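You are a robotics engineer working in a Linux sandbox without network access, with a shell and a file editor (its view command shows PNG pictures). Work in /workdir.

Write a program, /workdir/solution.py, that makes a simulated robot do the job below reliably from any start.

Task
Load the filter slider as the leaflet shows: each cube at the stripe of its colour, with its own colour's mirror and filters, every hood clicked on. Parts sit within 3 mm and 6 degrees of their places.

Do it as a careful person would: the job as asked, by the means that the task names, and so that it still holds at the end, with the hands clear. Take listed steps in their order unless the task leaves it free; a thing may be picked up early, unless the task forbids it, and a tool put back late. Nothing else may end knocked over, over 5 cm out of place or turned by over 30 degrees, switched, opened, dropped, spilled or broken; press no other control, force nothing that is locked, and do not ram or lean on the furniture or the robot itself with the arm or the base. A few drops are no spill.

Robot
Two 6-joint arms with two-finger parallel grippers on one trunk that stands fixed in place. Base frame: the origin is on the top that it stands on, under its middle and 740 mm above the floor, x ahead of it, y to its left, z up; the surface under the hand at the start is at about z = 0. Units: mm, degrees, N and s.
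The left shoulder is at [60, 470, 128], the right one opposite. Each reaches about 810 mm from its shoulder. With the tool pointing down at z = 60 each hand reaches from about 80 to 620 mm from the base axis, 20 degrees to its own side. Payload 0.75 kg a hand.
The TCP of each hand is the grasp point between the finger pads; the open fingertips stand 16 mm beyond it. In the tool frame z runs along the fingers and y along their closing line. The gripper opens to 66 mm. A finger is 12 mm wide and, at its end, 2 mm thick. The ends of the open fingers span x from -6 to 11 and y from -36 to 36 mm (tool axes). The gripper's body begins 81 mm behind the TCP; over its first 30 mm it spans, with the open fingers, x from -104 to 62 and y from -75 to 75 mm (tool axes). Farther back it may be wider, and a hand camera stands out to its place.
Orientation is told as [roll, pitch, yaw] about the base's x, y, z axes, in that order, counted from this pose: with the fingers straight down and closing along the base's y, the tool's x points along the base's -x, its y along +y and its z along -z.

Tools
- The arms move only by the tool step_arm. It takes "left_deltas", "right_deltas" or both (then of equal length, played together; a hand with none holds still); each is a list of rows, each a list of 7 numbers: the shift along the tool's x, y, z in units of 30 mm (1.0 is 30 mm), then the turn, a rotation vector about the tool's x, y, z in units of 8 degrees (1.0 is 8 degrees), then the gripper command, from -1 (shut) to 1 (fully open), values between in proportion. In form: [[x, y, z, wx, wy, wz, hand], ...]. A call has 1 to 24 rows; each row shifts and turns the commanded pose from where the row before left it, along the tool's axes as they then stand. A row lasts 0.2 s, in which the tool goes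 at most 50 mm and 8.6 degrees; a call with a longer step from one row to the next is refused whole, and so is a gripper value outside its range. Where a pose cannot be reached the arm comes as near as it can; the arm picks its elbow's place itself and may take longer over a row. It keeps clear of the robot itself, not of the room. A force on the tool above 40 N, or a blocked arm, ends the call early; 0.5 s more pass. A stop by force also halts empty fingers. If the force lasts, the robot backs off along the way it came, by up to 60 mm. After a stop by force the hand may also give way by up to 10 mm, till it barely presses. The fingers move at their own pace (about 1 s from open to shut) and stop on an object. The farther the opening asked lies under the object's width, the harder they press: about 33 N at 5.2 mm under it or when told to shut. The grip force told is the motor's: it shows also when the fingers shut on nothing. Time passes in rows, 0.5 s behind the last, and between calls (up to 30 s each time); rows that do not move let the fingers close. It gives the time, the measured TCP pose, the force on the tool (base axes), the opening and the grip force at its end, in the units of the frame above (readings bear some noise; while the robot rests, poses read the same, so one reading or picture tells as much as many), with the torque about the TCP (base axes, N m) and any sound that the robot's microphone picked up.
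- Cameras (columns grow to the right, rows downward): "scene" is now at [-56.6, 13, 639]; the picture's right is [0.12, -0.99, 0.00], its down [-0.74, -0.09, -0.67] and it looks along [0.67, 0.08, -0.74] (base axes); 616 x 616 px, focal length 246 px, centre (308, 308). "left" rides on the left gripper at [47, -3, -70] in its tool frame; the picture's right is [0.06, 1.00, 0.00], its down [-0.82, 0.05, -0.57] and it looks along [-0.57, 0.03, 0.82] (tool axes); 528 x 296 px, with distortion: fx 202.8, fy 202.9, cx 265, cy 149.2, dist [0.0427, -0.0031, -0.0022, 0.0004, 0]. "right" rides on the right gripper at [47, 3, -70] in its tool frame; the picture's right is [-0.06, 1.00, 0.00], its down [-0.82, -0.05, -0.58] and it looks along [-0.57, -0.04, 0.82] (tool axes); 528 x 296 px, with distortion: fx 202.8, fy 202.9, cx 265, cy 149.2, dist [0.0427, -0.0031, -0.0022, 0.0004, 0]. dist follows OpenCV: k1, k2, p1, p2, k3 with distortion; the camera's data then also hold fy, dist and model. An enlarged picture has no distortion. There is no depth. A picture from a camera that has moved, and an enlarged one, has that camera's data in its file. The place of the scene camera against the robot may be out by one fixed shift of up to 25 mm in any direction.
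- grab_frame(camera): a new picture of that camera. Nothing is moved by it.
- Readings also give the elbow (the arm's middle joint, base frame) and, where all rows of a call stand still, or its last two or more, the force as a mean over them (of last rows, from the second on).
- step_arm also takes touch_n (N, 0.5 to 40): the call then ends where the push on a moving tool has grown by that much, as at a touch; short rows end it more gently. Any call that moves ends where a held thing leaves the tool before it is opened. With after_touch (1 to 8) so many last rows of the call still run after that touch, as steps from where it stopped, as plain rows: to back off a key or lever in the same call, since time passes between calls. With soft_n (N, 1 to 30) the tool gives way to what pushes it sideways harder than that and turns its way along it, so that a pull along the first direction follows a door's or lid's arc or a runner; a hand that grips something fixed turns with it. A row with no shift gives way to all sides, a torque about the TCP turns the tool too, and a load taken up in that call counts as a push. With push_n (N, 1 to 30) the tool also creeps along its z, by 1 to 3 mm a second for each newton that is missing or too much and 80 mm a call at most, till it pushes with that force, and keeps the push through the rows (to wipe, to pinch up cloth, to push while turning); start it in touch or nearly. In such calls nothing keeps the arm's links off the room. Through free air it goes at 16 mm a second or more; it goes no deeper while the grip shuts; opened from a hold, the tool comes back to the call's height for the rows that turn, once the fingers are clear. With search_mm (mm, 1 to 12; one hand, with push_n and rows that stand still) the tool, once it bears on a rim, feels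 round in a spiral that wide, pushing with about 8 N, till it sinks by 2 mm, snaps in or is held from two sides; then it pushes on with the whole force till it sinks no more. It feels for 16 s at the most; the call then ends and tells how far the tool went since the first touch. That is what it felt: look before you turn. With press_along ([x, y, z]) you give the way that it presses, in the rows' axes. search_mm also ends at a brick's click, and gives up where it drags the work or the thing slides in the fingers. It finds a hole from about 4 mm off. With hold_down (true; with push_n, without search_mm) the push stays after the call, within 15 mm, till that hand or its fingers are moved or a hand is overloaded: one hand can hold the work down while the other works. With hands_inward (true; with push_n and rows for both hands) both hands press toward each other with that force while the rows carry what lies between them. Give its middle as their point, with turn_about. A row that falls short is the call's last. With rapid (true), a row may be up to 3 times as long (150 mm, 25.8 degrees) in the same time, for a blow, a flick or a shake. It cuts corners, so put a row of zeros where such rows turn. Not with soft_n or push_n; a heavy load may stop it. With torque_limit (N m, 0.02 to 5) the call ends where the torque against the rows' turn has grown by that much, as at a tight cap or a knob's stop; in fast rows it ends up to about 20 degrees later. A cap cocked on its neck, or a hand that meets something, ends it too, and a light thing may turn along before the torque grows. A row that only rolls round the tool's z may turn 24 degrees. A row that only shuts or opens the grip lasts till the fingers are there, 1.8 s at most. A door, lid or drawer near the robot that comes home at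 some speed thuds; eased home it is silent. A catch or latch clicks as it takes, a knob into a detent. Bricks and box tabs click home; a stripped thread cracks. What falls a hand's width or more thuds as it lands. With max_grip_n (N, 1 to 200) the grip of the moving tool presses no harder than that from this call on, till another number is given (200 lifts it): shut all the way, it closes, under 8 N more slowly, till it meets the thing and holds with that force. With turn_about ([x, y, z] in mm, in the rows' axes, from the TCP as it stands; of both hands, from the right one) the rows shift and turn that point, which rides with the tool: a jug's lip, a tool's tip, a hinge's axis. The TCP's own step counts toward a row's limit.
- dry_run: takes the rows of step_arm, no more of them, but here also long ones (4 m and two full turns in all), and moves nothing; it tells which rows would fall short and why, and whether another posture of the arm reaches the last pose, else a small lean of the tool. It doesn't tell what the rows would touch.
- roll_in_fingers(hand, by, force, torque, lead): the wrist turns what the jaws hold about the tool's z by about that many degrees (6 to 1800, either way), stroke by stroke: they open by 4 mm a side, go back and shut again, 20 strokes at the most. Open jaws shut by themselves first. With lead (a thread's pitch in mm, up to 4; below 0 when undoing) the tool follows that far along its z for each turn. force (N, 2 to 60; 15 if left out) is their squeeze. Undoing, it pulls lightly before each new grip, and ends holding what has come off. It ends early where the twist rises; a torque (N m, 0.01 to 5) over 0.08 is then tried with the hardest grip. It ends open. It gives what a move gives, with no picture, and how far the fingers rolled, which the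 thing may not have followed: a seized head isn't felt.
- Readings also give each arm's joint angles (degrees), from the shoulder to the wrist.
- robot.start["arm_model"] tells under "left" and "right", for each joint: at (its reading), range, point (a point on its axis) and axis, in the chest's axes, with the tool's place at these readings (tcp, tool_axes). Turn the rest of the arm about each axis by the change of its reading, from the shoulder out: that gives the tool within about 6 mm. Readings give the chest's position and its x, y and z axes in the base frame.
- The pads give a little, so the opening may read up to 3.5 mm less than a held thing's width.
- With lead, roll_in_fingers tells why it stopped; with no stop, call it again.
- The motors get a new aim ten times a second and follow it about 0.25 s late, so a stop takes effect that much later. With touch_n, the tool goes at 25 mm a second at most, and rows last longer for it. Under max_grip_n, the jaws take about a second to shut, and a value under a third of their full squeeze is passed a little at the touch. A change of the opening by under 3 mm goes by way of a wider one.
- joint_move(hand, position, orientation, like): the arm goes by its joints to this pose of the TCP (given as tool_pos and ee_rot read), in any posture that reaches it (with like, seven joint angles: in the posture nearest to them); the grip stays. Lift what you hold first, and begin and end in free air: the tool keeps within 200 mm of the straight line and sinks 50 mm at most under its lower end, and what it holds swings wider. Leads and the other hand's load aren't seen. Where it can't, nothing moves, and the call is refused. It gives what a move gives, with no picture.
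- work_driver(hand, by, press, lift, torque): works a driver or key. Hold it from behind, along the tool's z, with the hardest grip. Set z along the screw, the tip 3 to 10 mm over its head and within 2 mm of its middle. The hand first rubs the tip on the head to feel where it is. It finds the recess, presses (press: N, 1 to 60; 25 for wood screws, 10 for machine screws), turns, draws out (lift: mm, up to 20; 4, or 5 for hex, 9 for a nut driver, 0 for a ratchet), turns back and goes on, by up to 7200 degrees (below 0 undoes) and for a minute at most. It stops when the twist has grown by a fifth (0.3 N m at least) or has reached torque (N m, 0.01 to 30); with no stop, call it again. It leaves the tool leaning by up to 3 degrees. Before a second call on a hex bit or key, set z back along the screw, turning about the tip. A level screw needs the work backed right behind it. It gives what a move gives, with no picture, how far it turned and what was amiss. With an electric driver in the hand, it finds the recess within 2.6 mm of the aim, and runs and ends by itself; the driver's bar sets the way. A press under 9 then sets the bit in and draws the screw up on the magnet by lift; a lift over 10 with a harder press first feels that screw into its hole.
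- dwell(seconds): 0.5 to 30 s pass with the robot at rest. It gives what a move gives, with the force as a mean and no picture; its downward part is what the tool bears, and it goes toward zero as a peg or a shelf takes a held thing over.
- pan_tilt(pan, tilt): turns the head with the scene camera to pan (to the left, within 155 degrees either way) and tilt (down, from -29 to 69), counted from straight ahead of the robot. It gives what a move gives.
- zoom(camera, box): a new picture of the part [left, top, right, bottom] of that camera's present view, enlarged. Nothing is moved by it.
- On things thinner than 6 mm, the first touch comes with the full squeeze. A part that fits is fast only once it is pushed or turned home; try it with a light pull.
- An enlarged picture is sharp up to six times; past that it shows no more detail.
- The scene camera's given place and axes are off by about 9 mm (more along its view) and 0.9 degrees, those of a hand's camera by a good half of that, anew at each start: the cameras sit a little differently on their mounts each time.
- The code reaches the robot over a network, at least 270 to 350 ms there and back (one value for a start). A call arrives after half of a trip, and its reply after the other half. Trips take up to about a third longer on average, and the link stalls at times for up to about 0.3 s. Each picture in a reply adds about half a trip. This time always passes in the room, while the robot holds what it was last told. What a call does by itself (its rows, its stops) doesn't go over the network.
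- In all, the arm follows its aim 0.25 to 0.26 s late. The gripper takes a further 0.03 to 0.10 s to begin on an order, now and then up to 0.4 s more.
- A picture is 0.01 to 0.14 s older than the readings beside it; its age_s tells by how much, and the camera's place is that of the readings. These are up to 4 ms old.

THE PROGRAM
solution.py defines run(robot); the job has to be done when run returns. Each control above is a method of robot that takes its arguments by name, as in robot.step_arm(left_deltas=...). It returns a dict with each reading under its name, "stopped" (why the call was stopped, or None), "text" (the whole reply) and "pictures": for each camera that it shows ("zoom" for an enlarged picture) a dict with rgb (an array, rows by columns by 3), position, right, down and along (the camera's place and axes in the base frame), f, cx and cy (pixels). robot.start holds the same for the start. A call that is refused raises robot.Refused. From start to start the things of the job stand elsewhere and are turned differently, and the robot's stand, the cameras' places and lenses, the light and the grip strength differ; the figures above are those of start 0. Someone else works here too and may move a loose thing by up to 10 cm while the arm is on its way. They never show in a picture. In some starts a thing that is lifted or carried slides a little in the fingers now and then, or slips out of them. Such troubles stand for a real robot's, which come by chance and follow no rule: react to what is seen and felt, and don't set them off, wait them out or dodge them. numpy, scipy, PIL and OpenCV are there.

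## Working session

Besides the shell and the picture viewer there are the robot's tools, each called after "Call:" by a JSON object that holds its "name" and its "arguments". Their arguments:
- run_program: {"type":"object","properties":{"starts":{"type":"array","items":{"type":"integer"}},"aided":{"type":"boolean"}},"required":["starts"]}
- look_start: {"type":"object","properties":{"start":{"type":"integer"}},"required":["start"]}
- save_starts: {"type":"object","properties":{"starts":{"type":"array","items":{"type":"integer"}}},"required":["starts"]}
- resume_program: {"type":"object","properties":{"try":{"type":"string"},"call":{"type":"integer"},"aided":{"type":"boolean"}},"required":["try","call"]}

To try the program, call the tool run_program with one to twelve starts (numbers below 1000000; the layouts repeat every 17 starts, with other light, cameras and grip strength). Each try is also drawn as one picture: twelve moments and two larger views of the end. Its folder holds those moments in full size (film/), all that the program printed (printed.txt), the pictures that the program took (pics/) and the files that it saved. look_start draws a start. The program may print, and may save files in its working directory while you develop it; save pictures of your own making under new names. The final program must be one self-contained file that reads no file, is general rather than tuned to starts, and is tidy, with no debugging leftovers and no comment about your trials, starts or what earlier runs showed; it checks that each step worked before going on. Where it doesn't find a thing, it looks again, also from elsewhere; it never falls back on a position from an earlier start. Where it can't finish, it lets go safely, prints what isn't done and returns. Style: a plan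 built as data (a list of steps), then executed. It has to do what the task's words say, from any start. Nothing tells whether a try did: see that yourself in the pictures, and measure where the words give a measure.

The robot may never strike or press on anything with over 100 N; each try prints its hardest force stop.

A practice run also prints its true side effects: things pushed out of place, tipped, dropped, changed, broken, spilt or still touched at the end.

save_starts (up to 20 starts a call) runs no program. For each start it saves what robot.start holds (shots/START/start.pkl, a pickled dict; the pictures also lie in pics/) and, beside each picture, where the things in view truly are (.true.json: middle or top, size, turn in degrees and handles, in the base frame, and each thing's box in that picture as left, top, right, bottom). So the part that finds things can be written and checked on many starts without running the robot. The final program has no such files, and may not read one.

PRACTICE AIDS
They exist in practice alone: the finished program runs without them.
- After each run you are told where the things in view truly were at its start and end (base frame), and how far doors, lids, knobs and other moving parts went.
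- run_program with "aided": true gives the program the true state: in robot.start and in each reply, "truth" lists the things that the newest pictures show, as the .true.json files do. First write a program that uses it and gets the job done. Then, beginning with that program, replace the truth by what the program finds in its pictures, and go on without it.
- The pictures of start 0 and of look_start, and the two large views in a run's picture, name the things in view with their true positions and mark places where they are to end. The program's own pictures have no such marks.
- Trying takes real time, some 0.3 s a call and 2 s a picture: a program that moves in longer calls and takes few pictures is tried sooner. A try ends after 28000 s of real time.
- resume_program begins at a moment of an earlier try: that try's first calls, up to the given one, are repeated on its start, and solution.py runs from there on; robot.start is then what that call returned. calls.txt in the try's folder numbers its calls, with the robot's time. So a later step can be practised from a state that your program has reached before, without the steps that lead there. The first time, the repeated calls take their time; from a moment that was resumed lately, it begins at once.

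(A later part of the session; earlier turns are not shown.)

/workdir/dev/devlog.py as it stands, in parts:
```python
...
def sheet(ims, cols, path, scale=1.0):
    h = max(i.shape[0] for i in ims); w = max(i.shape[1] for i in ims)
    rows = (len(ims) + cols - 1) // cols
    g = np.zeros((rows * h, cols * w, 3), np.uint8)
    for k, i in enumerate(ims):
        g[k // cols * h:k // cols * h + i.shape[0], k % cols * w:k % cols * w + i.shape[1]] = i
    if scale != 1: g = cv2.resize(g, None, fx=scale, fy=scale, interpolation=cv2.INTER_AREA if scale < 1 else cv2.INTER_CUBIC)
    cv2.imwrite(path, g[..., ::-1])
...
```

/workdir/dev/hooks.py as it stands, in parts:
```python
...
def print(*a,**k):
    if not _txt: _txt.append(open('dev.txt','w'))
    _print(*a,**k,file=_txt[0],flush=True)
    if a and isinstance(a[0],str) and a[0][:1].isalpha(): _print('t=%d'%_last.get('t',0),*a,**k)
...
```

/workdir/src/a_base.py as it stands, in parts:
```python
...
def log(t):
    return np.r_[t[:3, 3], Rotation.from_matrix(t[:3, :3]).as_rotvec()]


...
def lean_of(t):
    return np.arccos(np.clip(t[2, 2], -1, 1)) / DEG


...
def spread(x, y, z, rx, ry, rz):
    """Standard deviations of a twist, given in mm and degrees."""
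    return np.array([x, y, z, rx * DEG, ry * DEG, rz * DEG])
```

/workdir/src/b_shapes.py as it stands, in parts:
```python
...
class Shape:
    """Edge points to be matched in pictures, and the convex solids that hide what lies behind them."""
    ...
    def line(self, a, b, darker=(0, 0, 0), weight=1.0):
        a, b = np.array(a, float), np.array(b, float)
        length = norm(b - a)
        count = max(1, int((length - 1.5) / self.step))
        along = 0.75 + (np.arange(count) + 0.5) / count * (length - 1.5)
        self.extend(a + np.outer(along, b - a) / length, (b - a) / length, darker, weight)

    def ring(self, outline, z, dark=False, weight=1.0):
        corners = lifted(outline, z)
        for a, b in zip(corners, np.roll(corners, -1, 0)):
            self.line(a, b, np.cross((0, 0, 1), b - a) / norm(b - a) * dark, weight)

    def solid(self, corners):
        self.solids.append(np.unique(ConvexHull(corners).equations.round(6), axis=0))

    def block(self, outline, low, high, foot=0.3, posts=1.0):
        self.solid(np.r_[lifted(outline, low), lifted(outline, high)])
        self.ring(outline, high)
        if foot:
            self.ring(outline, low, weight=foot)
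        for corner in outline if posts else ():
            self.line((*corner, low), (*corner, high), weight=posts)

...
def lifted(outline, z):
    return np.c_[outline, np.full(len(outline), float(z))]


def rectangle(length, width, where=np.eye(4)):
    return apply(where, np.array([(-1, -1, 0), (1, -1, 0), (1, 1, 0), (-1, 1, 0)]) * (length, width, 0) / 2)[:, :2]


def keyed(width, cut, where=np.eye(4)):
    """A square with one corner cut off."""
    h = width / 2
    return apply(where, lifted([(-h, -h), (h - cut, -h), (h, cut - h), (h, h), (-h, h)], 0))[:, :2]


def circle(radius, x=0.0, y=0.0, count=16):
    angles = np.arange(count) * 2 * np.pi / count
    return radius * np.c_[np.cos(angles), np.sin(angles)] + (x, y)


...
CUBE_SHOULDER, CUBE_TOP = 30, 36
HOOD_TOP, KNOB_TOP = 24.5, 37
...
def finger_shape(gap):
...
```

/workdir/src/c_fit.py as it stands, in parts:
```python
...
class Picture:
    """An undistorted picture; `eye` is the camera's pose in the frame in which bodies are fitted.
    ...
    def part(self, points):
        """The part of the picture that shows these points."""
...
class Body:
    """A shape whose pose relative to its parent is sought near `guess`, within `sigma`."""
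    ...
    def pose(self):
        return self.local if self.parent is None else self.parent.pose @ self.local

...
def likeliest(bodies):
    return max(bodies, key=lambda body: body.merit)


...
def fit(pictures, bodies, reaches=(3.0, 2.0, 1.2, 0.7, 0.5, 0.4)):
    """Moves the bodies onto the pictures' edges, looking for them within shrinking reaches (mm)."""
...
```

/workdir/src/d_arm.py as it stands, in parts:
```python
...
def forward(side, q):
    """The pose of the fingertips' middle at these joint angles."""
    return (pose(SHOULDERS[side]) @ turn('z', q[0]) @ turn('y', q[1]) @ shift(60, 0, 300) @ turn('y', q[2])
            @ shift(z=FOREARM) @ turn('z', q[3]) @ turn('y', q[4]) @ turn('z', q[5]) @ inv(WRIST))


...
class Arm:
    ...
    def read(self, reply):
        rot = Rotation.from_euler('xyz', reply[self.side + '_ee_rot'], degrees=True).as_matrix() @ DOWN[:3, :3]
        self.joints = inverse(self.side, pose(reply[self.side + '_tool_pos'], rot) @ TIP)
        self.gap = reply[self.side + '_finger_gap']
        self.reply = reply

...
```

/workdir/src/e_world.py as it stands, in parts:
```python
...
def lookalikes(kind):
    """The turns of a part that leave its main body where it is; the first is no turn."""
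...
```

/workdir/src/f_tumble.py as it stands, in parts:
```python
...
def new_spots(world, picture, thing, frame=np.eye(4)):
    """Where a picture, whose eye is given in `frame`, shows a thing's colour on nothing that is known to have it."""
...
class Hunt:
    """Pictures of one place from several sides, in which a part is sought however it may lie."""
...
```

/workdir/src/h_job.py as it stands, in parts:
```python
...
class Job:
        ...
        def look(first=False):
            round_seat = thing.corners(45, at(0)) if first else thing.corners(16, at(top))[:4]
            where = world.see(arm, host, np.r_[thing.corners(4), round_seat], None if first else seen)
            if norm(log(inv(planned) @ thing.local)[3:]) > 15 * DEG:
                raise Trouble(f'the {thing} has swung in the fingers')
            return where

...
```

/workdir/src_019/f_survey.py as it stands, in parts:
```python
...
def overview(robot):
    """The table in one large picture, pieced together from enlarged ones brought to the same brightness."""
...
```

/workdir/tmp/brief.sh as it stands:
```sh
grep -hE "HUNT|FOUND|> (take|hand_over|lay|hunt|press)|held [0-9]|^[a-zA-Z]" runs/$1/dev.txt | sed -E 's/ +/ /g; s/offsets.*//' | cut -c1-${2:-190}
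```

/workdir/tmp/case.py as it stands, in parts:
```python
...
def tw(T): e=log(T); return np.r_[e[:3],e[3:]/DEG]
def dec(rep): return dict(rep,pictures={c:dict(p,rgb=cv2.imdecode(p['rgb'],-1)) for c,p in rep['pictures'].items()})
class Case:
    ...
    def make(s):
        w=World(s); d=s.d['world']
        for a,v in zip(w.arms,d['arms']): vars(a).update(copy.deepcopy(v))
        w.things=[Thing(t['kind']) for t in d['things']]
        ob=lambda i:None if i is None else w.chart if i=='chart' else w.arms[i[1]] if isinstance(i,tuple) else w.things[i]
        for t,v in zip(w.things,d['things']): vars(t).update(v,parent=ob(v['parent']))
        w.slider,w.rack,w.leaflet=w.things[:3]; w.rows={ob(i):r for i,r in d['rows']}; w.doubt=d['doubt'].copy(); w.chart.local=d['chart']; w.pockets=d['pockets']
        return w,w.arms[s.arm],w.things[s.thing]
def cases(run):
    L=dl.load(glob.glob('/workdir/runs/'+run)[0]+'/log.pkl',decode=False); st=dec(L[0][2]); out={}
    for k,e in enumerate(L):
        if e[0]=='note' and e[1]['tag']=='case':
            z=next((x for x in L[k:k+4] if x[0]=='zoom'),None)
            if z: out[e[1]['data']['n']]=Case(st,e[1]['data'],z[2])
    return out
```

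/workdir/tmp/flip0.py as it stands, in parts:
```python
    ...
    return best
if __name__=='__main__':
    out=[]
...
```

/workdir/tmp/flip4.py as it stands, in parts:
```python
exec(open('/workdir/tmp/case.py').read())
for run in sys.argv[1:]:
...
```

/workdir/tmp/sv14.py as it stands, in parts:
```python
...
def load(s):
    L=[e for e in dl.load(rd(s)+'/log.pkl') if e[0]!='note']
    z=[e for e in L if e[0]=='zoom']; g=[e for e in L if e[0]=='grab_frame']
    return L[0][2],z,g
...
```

```bash
cd /workdir && cp -r src src_020; for s in 240 243; do echo == $s; sh tmp/brief.sh 020_start$s 170 | grep -v "held [0-9]"; done
```

```text
== 240
 > take right red cube P[ 0. 0. 13. -0. -0. -1.] w 56 t=17
DROP red cube at [ 395.48 -372.71 138.59] lean 93
red cube: FAKE drop
 > hunt red cube t=140
 HUNT 5 [ 395.4 -352.71] 5 views 620/773=0.80 [ 388.93 -346.48 16.96] tilt 179 truth [([388.0, -354.0, 18.0], 180)] 18s
 FOUND red cube [ 388.93 -346.48 36.21] up [ 0. -0. -1.]
 > take right red cube R[ 0. 1.8 6.2 -0. -0.3 1. ] w 56 t=183
red cube: the red cube is another way round than it seemed
 > hand_over right left red cube R[ 0. 0. 13. -1. 0. -0.] w 56 t=231
red cube: the red cube does not show where it was expected
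red cube: the right arm was stopped: stopped in row 11 (right hand): the held thing left the tool; the commanded pose is now the measured one
 > hunt red cube t=286
 HUNT 10 [ 333.12 -162.48] 4 views 1553/1720=0.90 [ 323.65 -164.2 14.89] tilt 0 truth [([331.0, -171.0, 18.0], 0)] 16s
 FOUND red cube [ 323.65 -164.2 0. ] up [0. 0. 1.]
 > take right red cube P[ 0. 0. 13. -0. -0. -1.] w 56 t=324
 > take right green cube P[ 0. 0. 13.7 -0. -0.1 -1. ] w 56 t=400
DROP green cube at [ 286.25 -356.7 123.06] lean 85
green cube: FAKE drop
 > hunt green cube t=480
 HUNT 26 [ 375.28 -336.84] 5 views 1147/1486=0.77 [ 368.49 -326.92 25.93] tilt 92 truth [([370.0, -336.0, 28.0], 90)] 124s
 FOUND green cube [ 365.58 -309.15 28.18] up [-0. -1. -0.]
 > take right green cube R[ 0. 0. 13. 0. 1. 0.] w 56 t=524
 > hand_over right left green cube P[ 0. 0. 13. 0. 0. -1.] w 56 t=582
 > take right blue cube P[ 0. 0. 13. 0. 0. -1.] w 56 t=691
DROP blue cube at [ 219.77 -258.68 150.75] lean 81
blue cube: FAKE drop
 > hunt blue cube t=777
 HUNT 49 [ 291.46 -328.74] 5 views 351/753=0.47 [ 321.42 -323.17 25.89] tilt 148 truth [([325.0, -328.0, 28.0], 148)] 140s
 HUNT 50 [ 212.52 -248.09] 4 views 0/0=0.00 [ 0. 0. 18.] tilt 0 truth [] 0s
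 HUNT 51 [ 336.41 -335.1 ] 5 views 626/770=0.81 [ 321.37 -324.24 27.26] tilt 148 truth [([325.0, -328.0, 28.0], 148)] 144s
 FOUND blue cube [ 314.66 -331.18 43.71] up [ 0.54 -0. -0.84]
 > take right blue cube R[ 0. 0. 13. -0.7 0. 0.7] w 56 t=923
 > hand_over right left blue cube P[ 0. 0. 13. 0. 0. -1.] w 56 t=979
 > take right hood P[ 0. 0. 6.5 0. 0. -1. ] w 56 t=1058
DROP hood at [ 208.65 -295.66 155.82] lean 94
red hood: FAKE drop
 > hunt hood t=1138
 HUNT 69 [ 204.77 -292. ] 4 views 0/0=0.00 [ 0. 0. 18.5] tilt 0 truth [] 0s
 HUNT 70 [-102.96 -440.41] 1 views 153/193=0.79 [ -65.61 -428.22 47.17] tilt 37 truth [] 11s
 FOUND hood [ -65.78 -417.17 35.09] up [-0.53 0.27 0.8 ]
red hood: there is no way to bring the hood to its place
 > hunt hood t=1229
 HUNT 71 [-102.96 -440.41] 1 views 153/193=0.79 [ -66.45 -428.58 46.88] tilt 36 truth [] 11s
 FOUND hood [ -66.61 -417.61 33.48] up [-0.51 0.3 0.81]
red hood: there is no way to bring the hood to its place
 > hunt hood t=1289
 HUNT 72 [-102.96 -440.41] 1 views 149/192=0.77 [ -66.29 -455.45 26.46] tilt 37 truth [] 10s
 FOUND hood [ -66.45 -444.24 11.75] up [-0.31 0.52 0.8 ]
red hood: there is no way to bring the hood to its place
 > hunt hood t=1354
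 HUNT 73 [-102.96 -440.41] 1 views 150/193=0.78 [ -66.69 -448.75 32.09] tilt 36 truth [] 9s
 FOUND hood [ -66.87 -437.81 17.17] up [-0.52 0.29 0.81]
red hood: there is no way to bring the hood to its place
 > hunt hood t=1417
 HUNT 74 [-102.96 -440.41] 1 views 154/193=0.80 [ -66.22 -418.42 54.37] tilt 37 truth [] 11s
 FOUND hood [ -66.45 -407.37 39.54] up [-0.52 0.29 0.8 ]
red hood: there is no way to bring the hood to its place
 > hunt hood t=1483
 HUNT 75 [-102.96 -440.41] 1 views 150/193=0.78 [ -66.44 -443.43 35.59] tilt 37 truth [] 10s
 FOUND hood [ -66.61 -432.33 20.79] up [-0.53 0.28 0.8 ]
red hood: there is no way to bring the hood to its place
FAILED Step(kind='hood', colour='red')
green hood: there is no way to bring the hood to its place
 > hunt hood t=1545
 HUNT 76 [-98.67 12.57] 2 views 106/248=0.43 [-112.9 -15.97 62.61] tilt 108 truth [] 12s
green hood: the hood is not in sight
green hood: row 1 steps farther than a row can; nothing moved
green hood: row 1 steps farther than a row can; nothing moved
green hood: row 1 steps farther than a row can; nothing moved
green hood: row 1 steps farther than a row can; nothing moved
 > hunt hood t=1613
 HUNT 77 [-98.67 12.57] 2 views 116/236=0.49 [-110.15 -24.81 58.53] tilt 108 truth [] 15s
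green hood: the hood is not in sight
FAILED Step(kind='hood', colour='green')
row 1 steps farther than a row can; nothing moved
Not done: green hood, blue hood
== 243
 > take right red cube P[ 0. 0. 13.7 -0.1 0. -1. ] w 56 t=18
 > take right green cube P[ 0. 0. 13. 0. 0. -1.] w 56 t=126
DROP green cube at [ 412.17 -277.85 141.88] lean 94
green cube: FAKE drop
 > hunt green cube t=204
 HUNT 14 [ 514.65 -226.72] 5 views 867/1269=0.68 [ 542.08 -227.43 26.32] tilt 90 truth [([538.0, -220.0, 28.0], 90)] 127s
 FOUND green cube [ 546.58 -244.86 28.07] up [-1. -0. 0.]
 > take right green cube R[ 0. 0. 13. 1. 0. 0.] w 56 t=249
 > hand_over right left green cube P[ 0. 0. 13. -0. -0. -1.] w 56 t=311
 > take right blue cube P[ 0. 0. 13. 0. 0. -1.] w 56 t=387
DROP blue cube at [ 290.79 -307.81 157.08] lean 87
blue cube: FAKE drop
 > hunt blue cube t=465
 HUNT 32 [ 292.37 -295.95] 5 views 0/0=0.00 [ 0. 0. 18.] tilt 0 truth [] 0s
 HUNT 33 [ 197.76 -402.56] 5 views 808/2199=0.37 [ 189.37 -390.28 21.32] tilt 2 truth [([190.0, -390.0, 18.0], 180)] 130s
 HUNT 34 [ 186. -374.] 5 views 326/713=0.46 [ 191.62 -389.49 45.2 ] tilt 168 truth [([190.0, -390.0, 18.0], 180)] 136s
 HUNT 35 [ 153. -362.] 3 views 259/554=0.47 [ 187.38 -391.12 20.53] tilt 128 truth [([190.0, -390.0, 18.0], 180)] 80s
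blue cube: the blue cube is not in sight
 > hunt blue cube t=773
 HUNT 36 [ 292.37 -295.95] 5 views 0/0=0.00 [ 0. 0. 18.] tilt 0 truth [] 0s
 HUNT 37 [ 197.76 -402.56] 5 views 839/2199=0.38 [ 189.85 -390.29 20.84] tilt 1 truth [([190.0, -390.0, 18.0], 180)] 137s
 HUNT 38 [ 183. -377.] 5 views 373/775=0.48 [ 191.48 -389.38 45.25] tilt 169 truth [([190.0, -390.0, 18.0], 180)] 126s
blue cube: the blue cube is not in sight
 > hunt blue cube t=1009
 HUNT 39 [ 292.37 -295.95] 5 views 0/0=0.00 [ 0. 0. 18.] tilt 0 truth [] 0s
 HUNT 40 [ 197.76 -402.56] 5 views 421/835=0.50 [ 192.01 -390.81 43.41] tilt 165 truth [([190.0, -390.0, 18.0], 180)] 155s
 HUNT 41 [ 183. -377.] 5 views 340/749=0.45 [ 191.35 -389.31 45.55] tilt 170 truth [([190.0, -390.0, 18.0], 180)] 130s
 FOUND blue cube [ 196.51 -391.77 60.81] up [-0.25 -0.06 -0.97]
 > take right blue cube R[-0. -1.8 6.2 0. 0.3 1. ] w 56 t=1204
blue cube: the blue cube does not show where it was expected
 > hunt blue cube t=1266
 HUNT 44 [ 197.82 -402.5 ] 4 views 753/1839=0.41 [ 189.76 -389.28 21.73] tilt 2 truth [([190.0, -390.0, 18.0], 180)] 91s
 HUNT 45 [ 183. -380.] 5 views 375/794=0.47 [ 191.31 -390.28 40.32] tilt 173 truth [([190.0, -390.0, 18.0], 180)] 101s
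blue cube: the blue cube is not in sight
 > hunt blue cube t=1450
 HUNT 46 [ 197.82 -402.5 ] 4 views 772/1832=0.42 [ 190.24 -389.21 21.69] tilt 1 truth [([190.0, -390.0, 18.0], 180)] 84s
 HUNT 47 [ 183. -380.] 5 views 408/843=0.48 [ 189.16 -390.18 41.53] tilt 174 truth [([190.0, -390.0, 18.0], 180)] 123s
blue cube: the blue cube is not in sight
 > hunt blue cube t=1634
 HUNT 48 [ 197.82 -402.5 ] 4 views 425/873=0.49 [ 191.31 -391.68 16.97] tilt 119 truth [([190.0, -390.0, 18.0], 180)] 99s
 HUNT 49 [ 183. -380.] 5 views 398/839=0.47 [ 189.15 -390.29 41.67] tilt 175 truth [([190.0, -390.0, 18.0], 180)] 125s
blue cube: the blue cube is not in sight
FAILED Step(kind='cube', colour='blue')
Not done: blue cube, red hood, green hood, blue hood
```

```bash
cd /workdir && for s in 241 242; do echo == $s; sh tmp/brief.sh 020_start$s 150 | grep -v "no way" | sed -n '/DROP/,$p'; done; cat dev/ov.py; python - <<'E'
import cv2,numpy as np
ims=[cv2.imread('/workdir/runs/020_start%s/ov/%03d.jpg'%a) for a in ((243,33),(240,49))]
ims=[cv2.resize(i,None,fx=.85,fy=.85,interpolation=cv2.INTER_AREA) for i in ims]
cv2.imwrite('/workdir/tmp/a.png',np.vstack(ims))
E
```

```text
== 241
DROP hood at [ 225.74 -288.21 110.88] lean 80
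red hood: FAKE drop
 > hunt hood t=302
 HUNT 32 [ 241.66 -357.47] 5 views 1855/2085=0.89 [ 239.29 -355.94 19.18] tilt 150 truth [([239.0, -357.0, 20.0], 150)] 39s
 FOUND hood [ 238.79 -346.68 35.44] up [-0.5 -0.01 -0.87]
 > take right hood R[ 0. 0. 13. 0.7 0. 0.7] w 56 t=346
red hood: the hood is another way round than it seemed
 > hand_over right left hood R[ 0. 0. 13. -0. -1. 0.3] w 56 t=418
red hood: the hood does not show where it was expected
 > hand_over right left hood R[ 0. 0. 13. -0. -0.9 0.5] w 56 t=463
red hood: the hood does not show where it was expected
 > hand_over right left hood R[ 0. 0. 13. 0. 0.9 0.5] w 56 t=508
red hood: the hood does not show where it was expected
 > hand_over right left hood R[ 0. 0. 13. -0. -1. 0.3] w 56 t=560
red hood: the hood does not show where it was expected
 > hand_over right left hood R[ 0. 0. 13. 0. 0.9 0.5] w 56 t=607
 held 46 held 61/72 [ 0.04 0.05 -0.38 -0.03 -0.3 0.07] gap 55.2 
 > hand_over left right hood P[ 0. 0. 6.5 -0. 0. -1. ] w 56 t=666
red hood: the hood is another way round than it seemed
FAILED Step(kind='hood', colour='red')
 > lay right hood t=706
 > take right hood R[ 0. 0. 13. -0. -0.9 0.5] w 56 t=731
green hood: the hood does not show where it was expected
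 > hunt hood t=751
 HUNT 51 [130. -60.] 5 views 1423/1743=0.82 [130.62 -15.8 20.26] tilt 179 truth [([132.0, -19.0, 19.0], 180)] 13s
 FOUND hood [130.67 -15.9 36.01] up [ 0. 0. -1.]
 > take left hood R[ 0. 0. 13. -0. 0. 1.] w 56 t=823
 held 55 held 176/201 [-1.4 0.15 1.67 0.37 1.05 0.05] gap 55.1 
 > hand_over left right hood R[ 0. 0. 13. 0. 1. 0.] w 56 t=880
 held 59 held 165/298 [-0.06 -2.14 -0.01 0.3 -0.07 0.23] gap 55.1 
FAILED Step(kind='hood', colour='green')
 > lay right hood t=933
 > take right hood R[ 0. 0. 13. 0. 1. 0.] w 56 t=1012
 held 63 held 118/250 [-0.09 -0.26 -0.3 -0.66 -0.05 -0.08] gap 55.2 
 > hand_over right left hood P[ 0. 0. 7.2 -0.1 0. -1. ] w 56 t=1038
 held 67 held 197/434 [-0.01 0.1 0.5 0.23 -0.08 0.21] gap 55.1 
The slider is loaded.
== 242
DROP blue cube at [ 446.14 -358.81 158.05] lean 91
blue cube: FAKE drop
 > hunt blue cube t=476
 HUNT 37 [ 375.75 -462.39] 4 views 0/0=0.00 [ 0. 0. 18.] tilt 0 truth [([332.0, -440.0, 30.0], 119)] 86s
 HUNT 38 [ 455.33 -368.05] 5 views 0/0=0.00 [ 0. 0. 18.] tilt 0 truth [] 0s
 HUNT 39 [ 330.78 -459.02] 5 views 543/868=0.63 [ 322.62 -439.67 31.95] tilt 119 truth [([332.0, -440.0, 30.0], 119)] 128s
 FOUND blue cube [ 324.03 -455.33 39.48] up [-0.01 0.87 -0.49]
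 > take right blue cube R[ 0. 0. 13. -0. -0.9 0.5] w 56 t=618
blue cube: the blue cube is another way round than it seemed
 > hand_over right left blue cube R[ 0. 0. 13. -0. -1. 0.3] w 56 t=678
blue cube: the blue cube does not show where it was expected
 > hand_over right left blue cube R[ 0. 0. 13. 0. 1. 0.3] w 56 t=725
blue cube: the blue cube does not show where it was expected
 > hand_over right left blue cube R[ 0. 0. 13. -0. -0.9 0.5] w 56 t=793
blue cube: the blue cube is another way round than it seemed
 > hand_over left right blue cube R[ 0. 0. 13. 0. 0.9 0.5] w 56 t=854
 held 54 held 122/404 [ 0.45 0.31 -0.7 -0.13 0.33 0.13] gap 55.8 
 > hand_over right left blue cube P[ 0. 0. 13. -0. 0. -1.] w 56 t=907
 held 58 held 72/107 [-0.3 -0.24 -0.18 -0.2 -0.01 0.08] gap 55.4 
 > take left hood P[ 0. 0. 6.5 -0. 0. -1. ] w 56 t=1013
 held 72 held 203/430 [ 0.84 -0.18 -0.85 -0.23 0.5 0.24] gap 55.0 
NO DROP POSE
 > take right hood P[ 0. 0. 7.2 0.1 0. -1. ] w 56 t=1101
 held 83 held 208/426 [-0.96 -0.05 -0.26 0.28 -1.1 0.07] gap 55.1 
DROP hood at [ 286.09 -265.44 167.56] lean 106
green hood: FAKE drop
 > hunt hood t=1188
 HUNT 84 [ 284.94 -257.92] 5 views 0/0=0.00 [ 0. 0. 18.5] tilt 0 truth [] 0s
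 HUNT 85 [ 196.3 -373.87] 5 views 827/923=0.90 [ 200.04 -361.84 27.22] tilt 89 truth [([206.0, -365.0, 28.0], 90)] 12s
 FOUND hood [ 187.15 -375.11 28.14] up [-1. -0. 0.]
 > take right hood R[ 0. 0. 13. 1. 0. 0.] w 56 t=1289
green hood: the hood is another way round than it seemed
FAILED Step(kind='hood', colour='green')
 > lay right hood t=1343
 > take right hood R[ 0. 0. 13. 1. 0. 0.] w 56 t=1423
 held 92 held 130/148 [0.33 0.11 0.59 0.1 0.33 0.05] gap 55.0 
 > hand_over right left hood P[ 0. 0. 7.9 0. 0.3 -1. ] w 56 t=1449
 held 96 held 171/418 [ 0.26 -2.01 0.13 0.52 -1. -0.11] gap 55.4 
blue hood: the hood does not go into its place
blue hood: the hood does not go into its place
 > lay left hood t=1697
blue hood: the hood is another way round than it seemed
 > hand_over left right hood R[ 0. 0. 13. -1. 0. -0.] w 56 t=1728
 held 135 held 160/208 [ 0.25 -0.1 1.74 0.11 0.26 -0.4 ] gap 55.0 
 > hand_over right left hood P[ 0. 0. 7.9 0. 0.3 -1. ] w 56 t=1777
 held 139 held 141/400 [ 0.18 1.19 0.86 0.29 -0.04 0.45] gap 55.0 
The slider is loaded.
import sys,cv2,glob; sys.path.insert(0,'/workdir/dev'); import devlog as dl
ims=[]
for a in sys.argv[3:]:
    r,ns=a.split(':'); d=sorted(glob.glob('/workdir/runs/%s'%(r if '_' in r else '*_start'+r)))[-1]
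    ims+=[cv2.imread('%s/ov/%03d.jpg'%(d,int(n)))[...,::-1] for n in ns.split(',')]
dl.sheet(ims,int(sys.argv[1]),'/workdir/tmp/a.png',float(sys.argv[2]))
```

View /workdir/tmp/a.png

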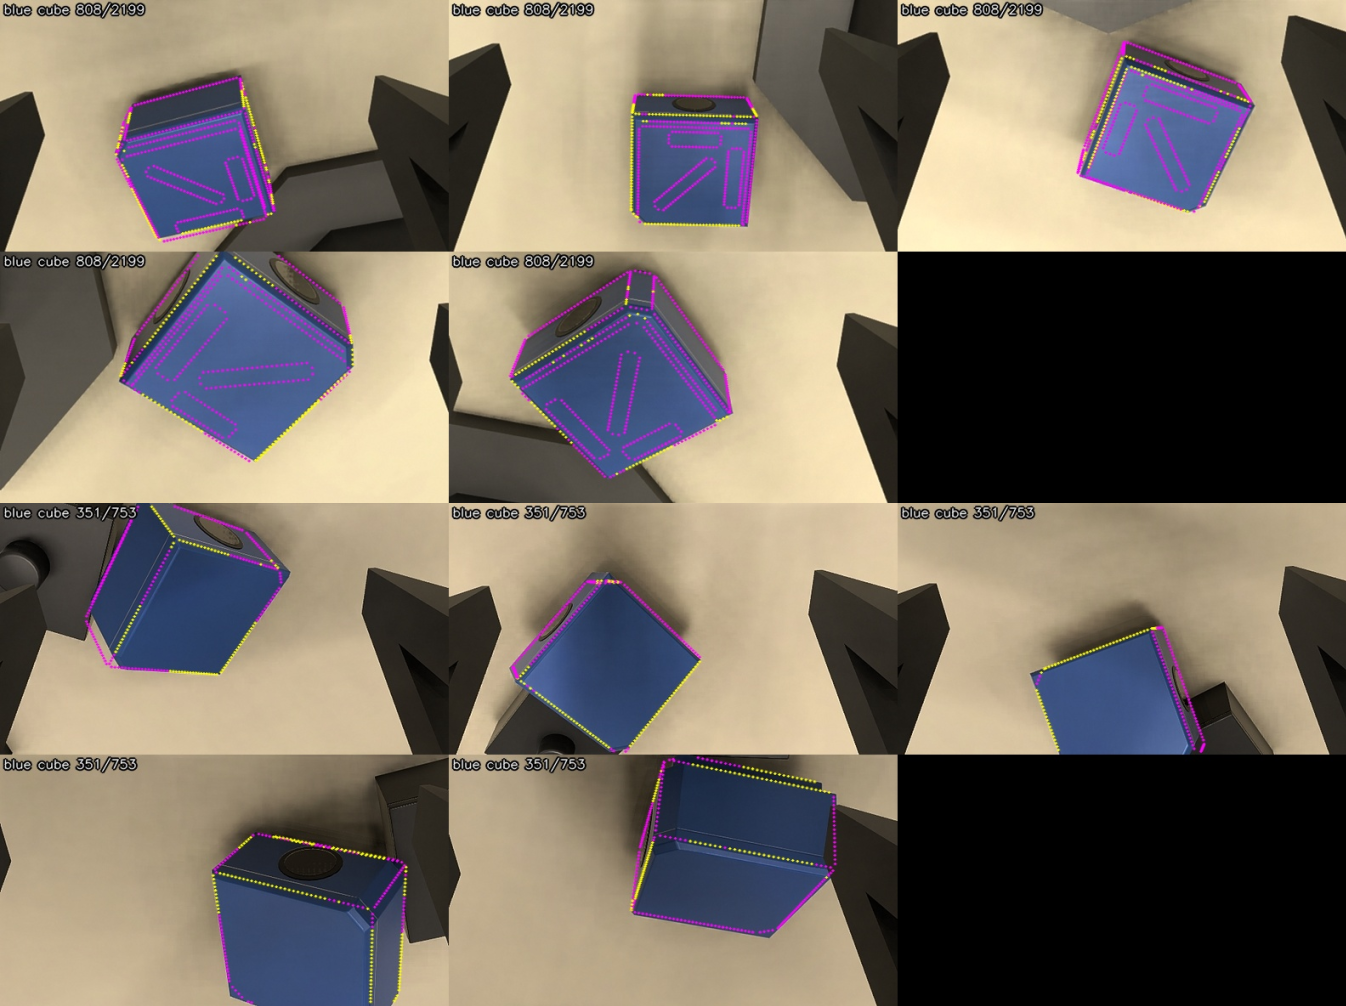

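```bash
cd /workdir && grep -E "^ +[0-9]+ see|held [0-9]|^[a-z]|hand_over|HELD" runs/020_start241/dev.txt | sed -E 's/ +/ /g; s/offsets.*//; s/ t [0-9]+ gap.*//' | sed -n '/hunt\|FAKE/,$p' | head -48 | cut -c1-110; python dev/ov.py 4 0.47 241:33,34,35,36,37,38,39,40,41,42,43,44,45,46,47,48
```

```text
red hood: FAKE drop
 33 see hood 337/398
 34 see hood 281/360
 35 see hood 266/354
 HELD change [-0.71 0.01 0.7 -0.51 0.72 -0.24] 86/112 vs 73/106
red hood: the hood is another way round than it seemed
 > hand_over right left hood R[ 0. 0. 13. -0. -1. 0.3] w 56 t=418
 36 see hood 213/381
 37 see hood 171/344
red hood: the hood does not show where it was expected
 > hand_over right left hood R[ 0. 0. 13. -0. -0.9 0.5] w 56 t=463
 38 see hood 209/401
 39 see hood 188/393
red hood: the hood does not show where it was expected
 > hand_over right left hood R[ 0. 0. 13. 0. 0.9 0.5] w 56 t=508
 40 see hood 189/396
red hood: the hood does not show where it was expected
 > hand_over right left hood R[ 0. 0. 13. -0. -1. 0.3] w 56 t=560
 41 see hood 217/375
 42 see hood 169/342
red hood: the hood does not show where it was expected
 > hand_over right left hood R[ 0. 0. 13. 0. 0.9 0.5] w 56 t=607
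 43 see hood 47/48
 44 see hood 43/47
 45 see hood 42/48
 held 46 held 61/72 [ 0.04 0.05 -0.38 -0.03 -0.3 0.07] gap 55.2 
 > hand_over left right hood P[ 0. 0. 6.5 -0. 0. -1. ] w 56 t=666
 47 see hood 181/203
 48 see hood 181/197
 49 see hood 176/198
red hood: the hood is another way round than it seemed
 50 see hood 185/418
green hood: the hood does not show where it was expected
 52 see hood 359/416
 53 see hood 241/432
 54 see hood 258/430
 HELD change [-1.6 0.21 0.51 0.68 0.91 0.05] None
 held 55 held 176/201 [-1.4 0.15 1.67 0.37 1.05 0.05] gap 55.1 
 > hand_over left right hood R[ 0. 0. 13. 0. 1. 0.] w 56 t=880
 56 see hood 181/228
 57 see hood 140/187
 58 see hood 135/188
 HELD change [-0.07 -1.76 -0.82 0.17 -0.07 0.07] 182/200 vs 132/201
 held 59 held 165/298 [-0.06 -2.14 -0.01 0.3 -0.07 0.23] gap 55.1 
green hood: there is no way to bring the hood to its place
green hood: there is no way to bring the hood to its place
green hood: there is no way to bring the hood to its place
green hood: there is no way to bring the hood to its place
```

View /workdir/tmp/a.png

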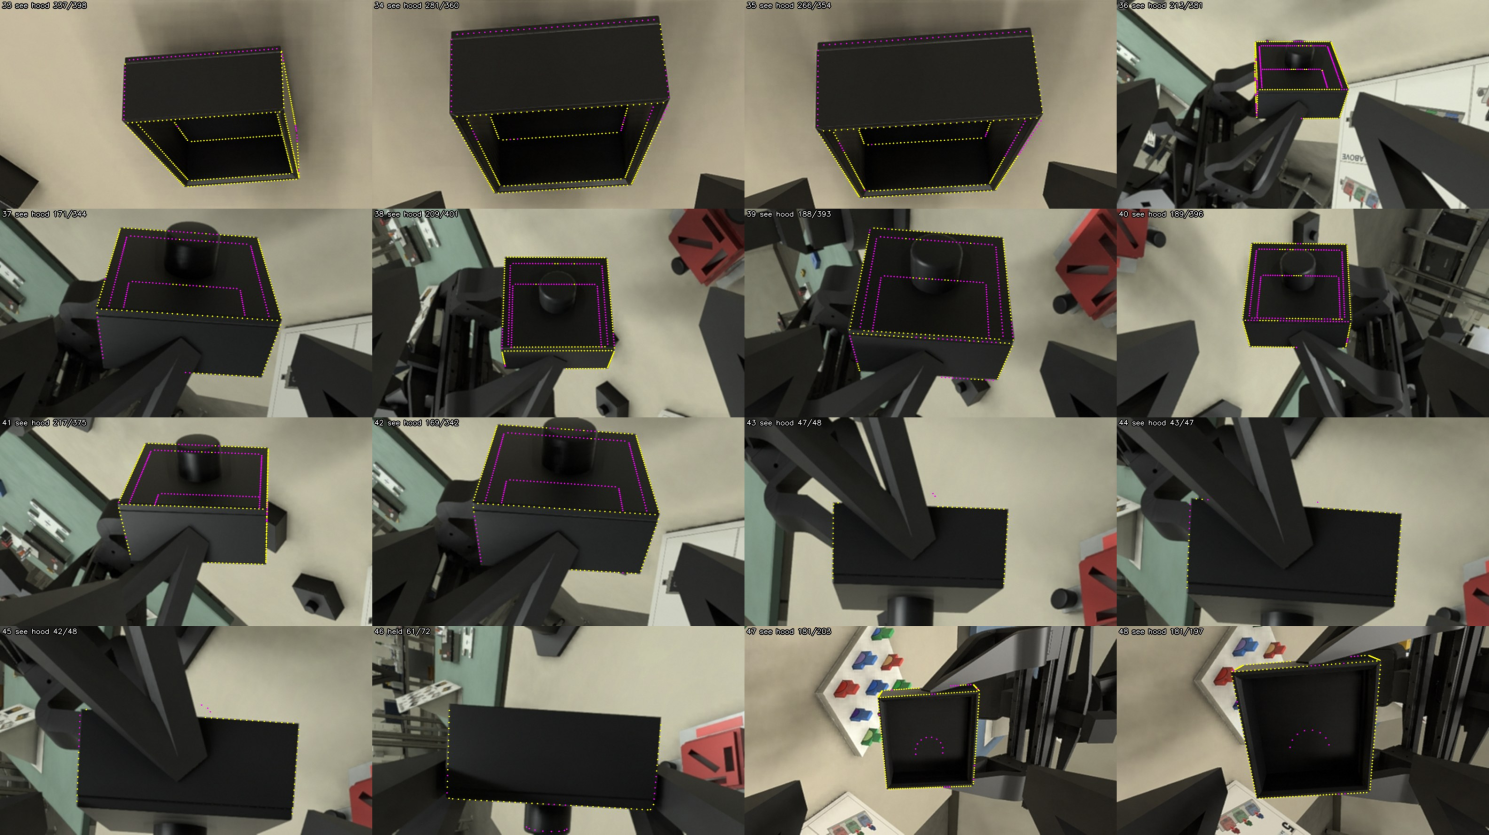

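```bash
cd /workdir && cat > tmp/held6.py <<'E'
exec(open('/workdir/tmp/case.py').read())
# the pictures of check_held: a zoom that is not preceded by a 'case'/'look' note, right after a step_arm, with closed fingers
def heldpics(run):
    L=dl.load(glob.glob('/workdir/runs/'+run)[0]+'/log.pkl',decode=False); st=dec(L[0][2]); out=[]; case=None
    for k,e in enumerate(L):
        if e[0]=='note' and e[1]['tag']=='case': case=(k,e[1]['data'])
        if e[0]=='zoom' and e[1]['camera']!='scene' and L[k-1][0]=='note' and L[k-1][1]['tag']=='send' and L[k-2][2][e[1]['camera']+'_finger_gap']>50 and L[k-2][2][e[1]['camera']+'_finger_gap']<60:
            out.append((L[k-2][2]['time'],e[1]['camera'],e[2],L[k-2][2],case[1],st))
    return out
if __name__=='__main__':
    ims=[]
    for run,ts in (('020_start240',(222,)),('020_start241',(409,706,922)),('020_start242',(670,844,1334,1717))):
        H=heldpics(run)
        for t in ts:
            h=min(H,key=lambda h:abs(h[0]-t)); im=dec(h[2])['pictures']['zoom']['rgb']; im=np.clip(255*(im/255.)**.6,0,255).astype(np.uint8)
            cv2.putText(im,'%s %d'%(run[-3:],h[0]),(4,16),0,.5,(255,255,0),1); ims.append(im)
    dl.sheet(ims,3,'tmp/a.png',.9)
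E
python tmp/held6.py
```

```text
(no output)
```

View /workdir/tmp/a.png

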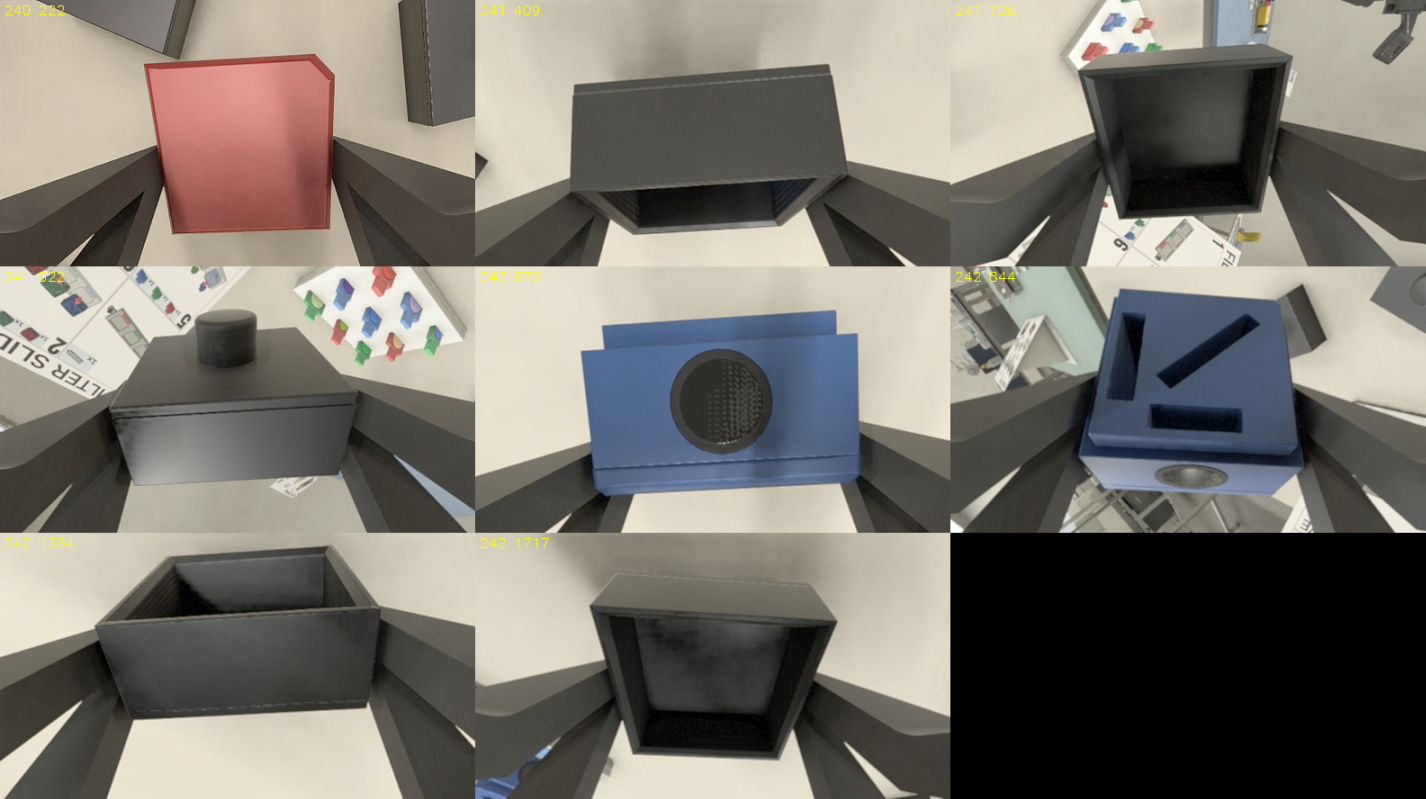

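```bash
cd /workdir && cat > tmp/hunts.py <<'E'
exec(open('/workdir/tmp/case.py').read())
def hunts(run):
    """recorded hunts: list of dict(looks=[Case], truth, pose, scene=[zoom replies of the last survey])"""
    L=dl.load(glob.glob('/workdir/runs/'+run)[0]+'/log.pkl',decode=False); st=dec(L[0][2]); out=[]; cur=[]; scene=None
    for k,e in enumerate(L):
        if e[0]=='grab_frame' and e[1]['camera']=='scene': scene=L[k:k+13]
        if e[0]=='note' and e[1]['tag']=='look':
            if e[1]['data']['k']==0: cur=[]
            c=Case(st,e[1]['data'],L[k+1][2]); c.wide=L[k+2][2]; cur.append(c)
        if e[0]=='note' and e[1]['tag']=='best': out.append(dict(e[1]['data'],looks=cur,scene=scene,run=run))
    return out
def rehunt(h):
    views=[]
    for c in h['looks']:
        w,arm,t=c.make(); H=Hunt(w,arm,t,c.spot); H.views=views; H.look()
    return w,arm,t,H
class Sc:
    def __init__(s,scene): s.q=[dec(e[2]) for e in scene]
    def grab_frame(s,**k): return s.q.pop(0)
    zoom=grab_frame
E
cat > tmp/h1.py <<'E'
exec(open('/workdir/tmp/hunts.py').read())
H=hunts('020_start240'); h=[h for h in H if abs(h['looks'][0].spot[0]-204.77)<1][0]
w,arm,t=h['looks'][0].make(); p=overview(Sc(h['scene'])); p.eye=p.told
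print([(str(x),x.lost,x.pose[:3,3].round()) for x in w.things if x.parent is None])
print(new_spots(w,p,t,w.chart.local))
ims=[p.part(np.array([[150,-100,0],[550,-450,0],[150,-450,60],[550,-100,60.]])).rgb]
for c in h['looks'][:3]: ims.append(dec(c.wide)['pictures']['zoom']['rgb'])
dl.sheet([cv2.resize(ims[0],None,fx=528/ims[0].shape[1],fy=528/ims[0].shape[1])]+ims[1:],2,'tmp/a.png')
E
python tmp/h1.py; grep "map" runs/020_start240/dev.txt | tail -7 | head -2 | cut -c1-400
```

```text
[('slider', False, array([260.,   3.,   0.])), ('rack', False, array([223., 308.,   0.])), ('leaflet', False, array([423., -50.,   0.])), ('hood', False, array([ 494., -335.,    0.])), ('hood', True, array([ 205., -292.,  200.])), ('hood', False, array([ 349., -271.,    0.]))]
[array([-98.73,   6.57]), array([-94.84, 417.55]), array([-102.87, -431.41]), array([-94.41, 462.55]), array([-103.44, -491.4 ]), array([ -66.62, -404.75])]
     map [('slider', [260.0, 3.0, 0.0]), ('rack', [223.0, 308.0, 0.0]), ('leaflet', [423.0, -50.0, 0.0]), ('hood', [494.0, -335.0, 0.0]), ('hood', 'lost'), ('hood', [349.0, -271.0, 0.0])]
     map [('slider', [260.0, 3.0, 0.0]), ('rack', [223.0, 308.0, 0.0]), ('leaflet', [423.0, -50.0, 0.0]), ('hood', [494.0, -335.0, 0.0]), ('hood', 'lost'), ('hood', [349.0, -271.0, 0.0])]
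```

View /workdir/tmp/a.png

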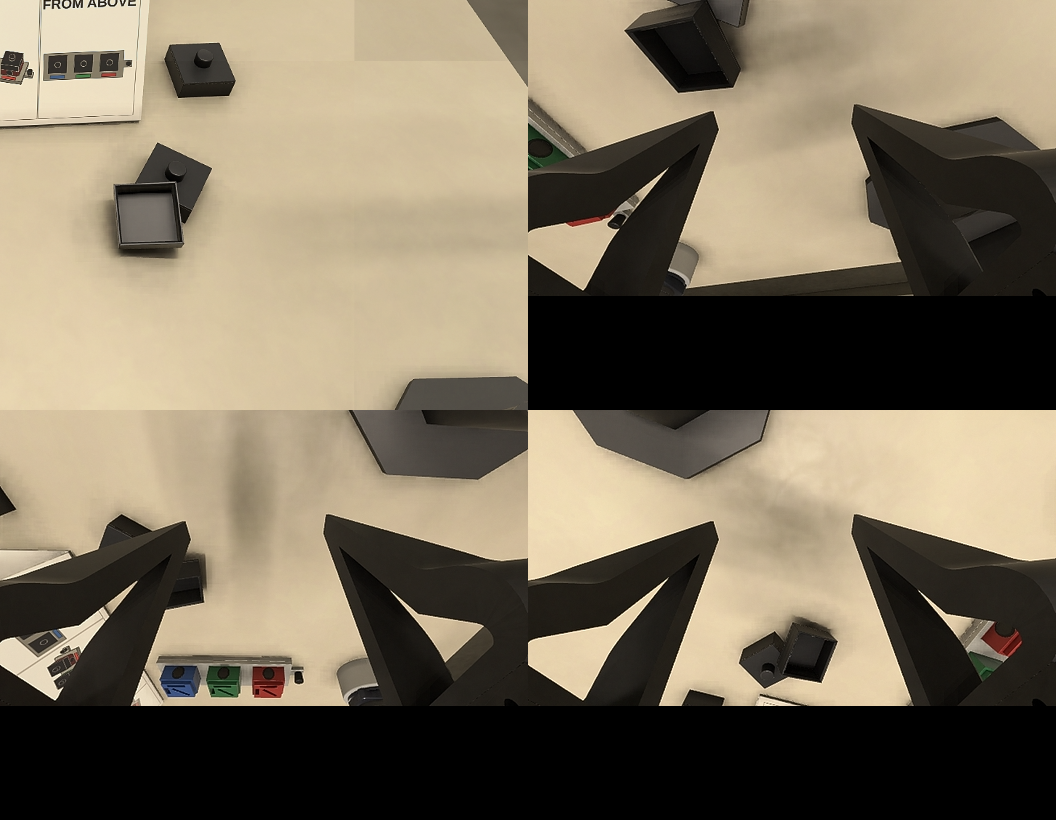

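```bash
cd /workdir && cat > tmp/m5.py <<'E'
exec(open('/workdir/tmp/hunts.py').read())
__name__='x'; exec(open('/workdir/tmp/held6.py').read().split('\n',1)[1])
import os
# pictures with a good first pose
if not os.path.exists('tmp/m5.pkl'):
    D=[]
    for run in ('020_start240','020_start241','020_start242','020_start243'):
        for h in hunts(run):
            if not h['truth'] or abs(lean_of(h['pose'])-h['truth'][0][1])>3 or h['truth'][0][1]<30: continue
            w,arm,t,H=rehunt(h)
            for p,m,j in H.views:
                p.eye=forward(arm.side,j+arm.offsets)@arm.mount; p.heeded=None; p._blurred={}
                D.append((t.kind,run,vars(p),h['pose'],forward(arm.side,j+arm.offsets)))
    pickle.dump(D,open('tmp/m5.pkl','wb'))
D=pickle.load(open('tmp/m5.pkl','rb'))
def P(d): p=Picture.__new__(Picture); vars(p).update(d); return p
def fing(T): return Body(finger_shape(67),T,matched=False,margin=1.2)
def hood(H=24.5,W=56):
    s=Shape(); s.block(rectangle(W,W),0,H,foot=1.0); s.solid(np.r_[lifted(circle(8), H), lifted(circle(8), KNOB_TOP)]); return s
def cube(F=52,C=2,S=30):
    s=Shape(); s.solid(np.r_[lifted(keyed(F,6-(56-F)*.293),0),lifted(keyed(56,6),C),lifted(keyed(56,6),S)]); s.ring(keyed(F,6-(56-F)*.293),0); s.ring(keyed(56,6),C); s.ring(keyed(56,6),S)
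    for c in keyed(56,6): s.line((*c,C),(*c,S))
    s.block(keyed(49.2, 2), S, CUBE_TOP, posts=0); return s
def total(kind,shape,n=1):
    f=s=0
    for k,run,d,T,tip in D:
        if k!=kind: continue
        best=None
        for o in (lookalikes(kind)[:n]):
            b=Body(shape,T@o,spread(3,3,3,3,3,3)); fit([P(d)],[b,fing(tip)],(3,2,1.2,.7,.5,.4)); best=likeliest([b]+([best] if best else []))
        f+=best.found; s+=best.seen
    return '%d/%d=%.3f'%(f,s,f/s)
if len(sys.argv)>1:
    print([ (k,r[-3:]) for k,r,*_ in D][::5])
    for H in (24,24.5,25,25.5,26): print('hood',H,total('hood',hood(H)))
    for F,C in ((52,2),(53,2),(53,1.5),(51,2),(52,2.5),(52,3),(53,3),(54,2),(54,1)): print('cube',F,C,total('cube',cube(F,C),4))
E
time python tmp/m5.py 1
```

```text
[('cube', '240'), ('cube', '240'), ('cube', '240'), ('cube', '240'), ('hood', '241'), ('hood', '241'), ('cube', '242'), ('hood', '242'), ('cube', '243')]
hood 24 2772/3093=0.896
hood 24.5 2863/3098=0.924
hood 25 2899/3107=0.933
hood 25.5 2848/3144=0.906
hood 26 2694/3148=0.856
cube 52 2 8952/10732=0.834
cube 53 2 9218/10666=0.864
cube 53 1.5 9392/10938=0.859
cube 51 2 8105/10664=0.760
cube 52 2.5 8836/10585=0.835
cube 52 3 8399/10433=0.805
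cube 53 3 8528/10327=0.826
cube 54 2 8757/10428=0.840
cube 54 1 8893/11072=0.803
real	1m38.419s
user	1m33.975s
sys	0m0.738s
```

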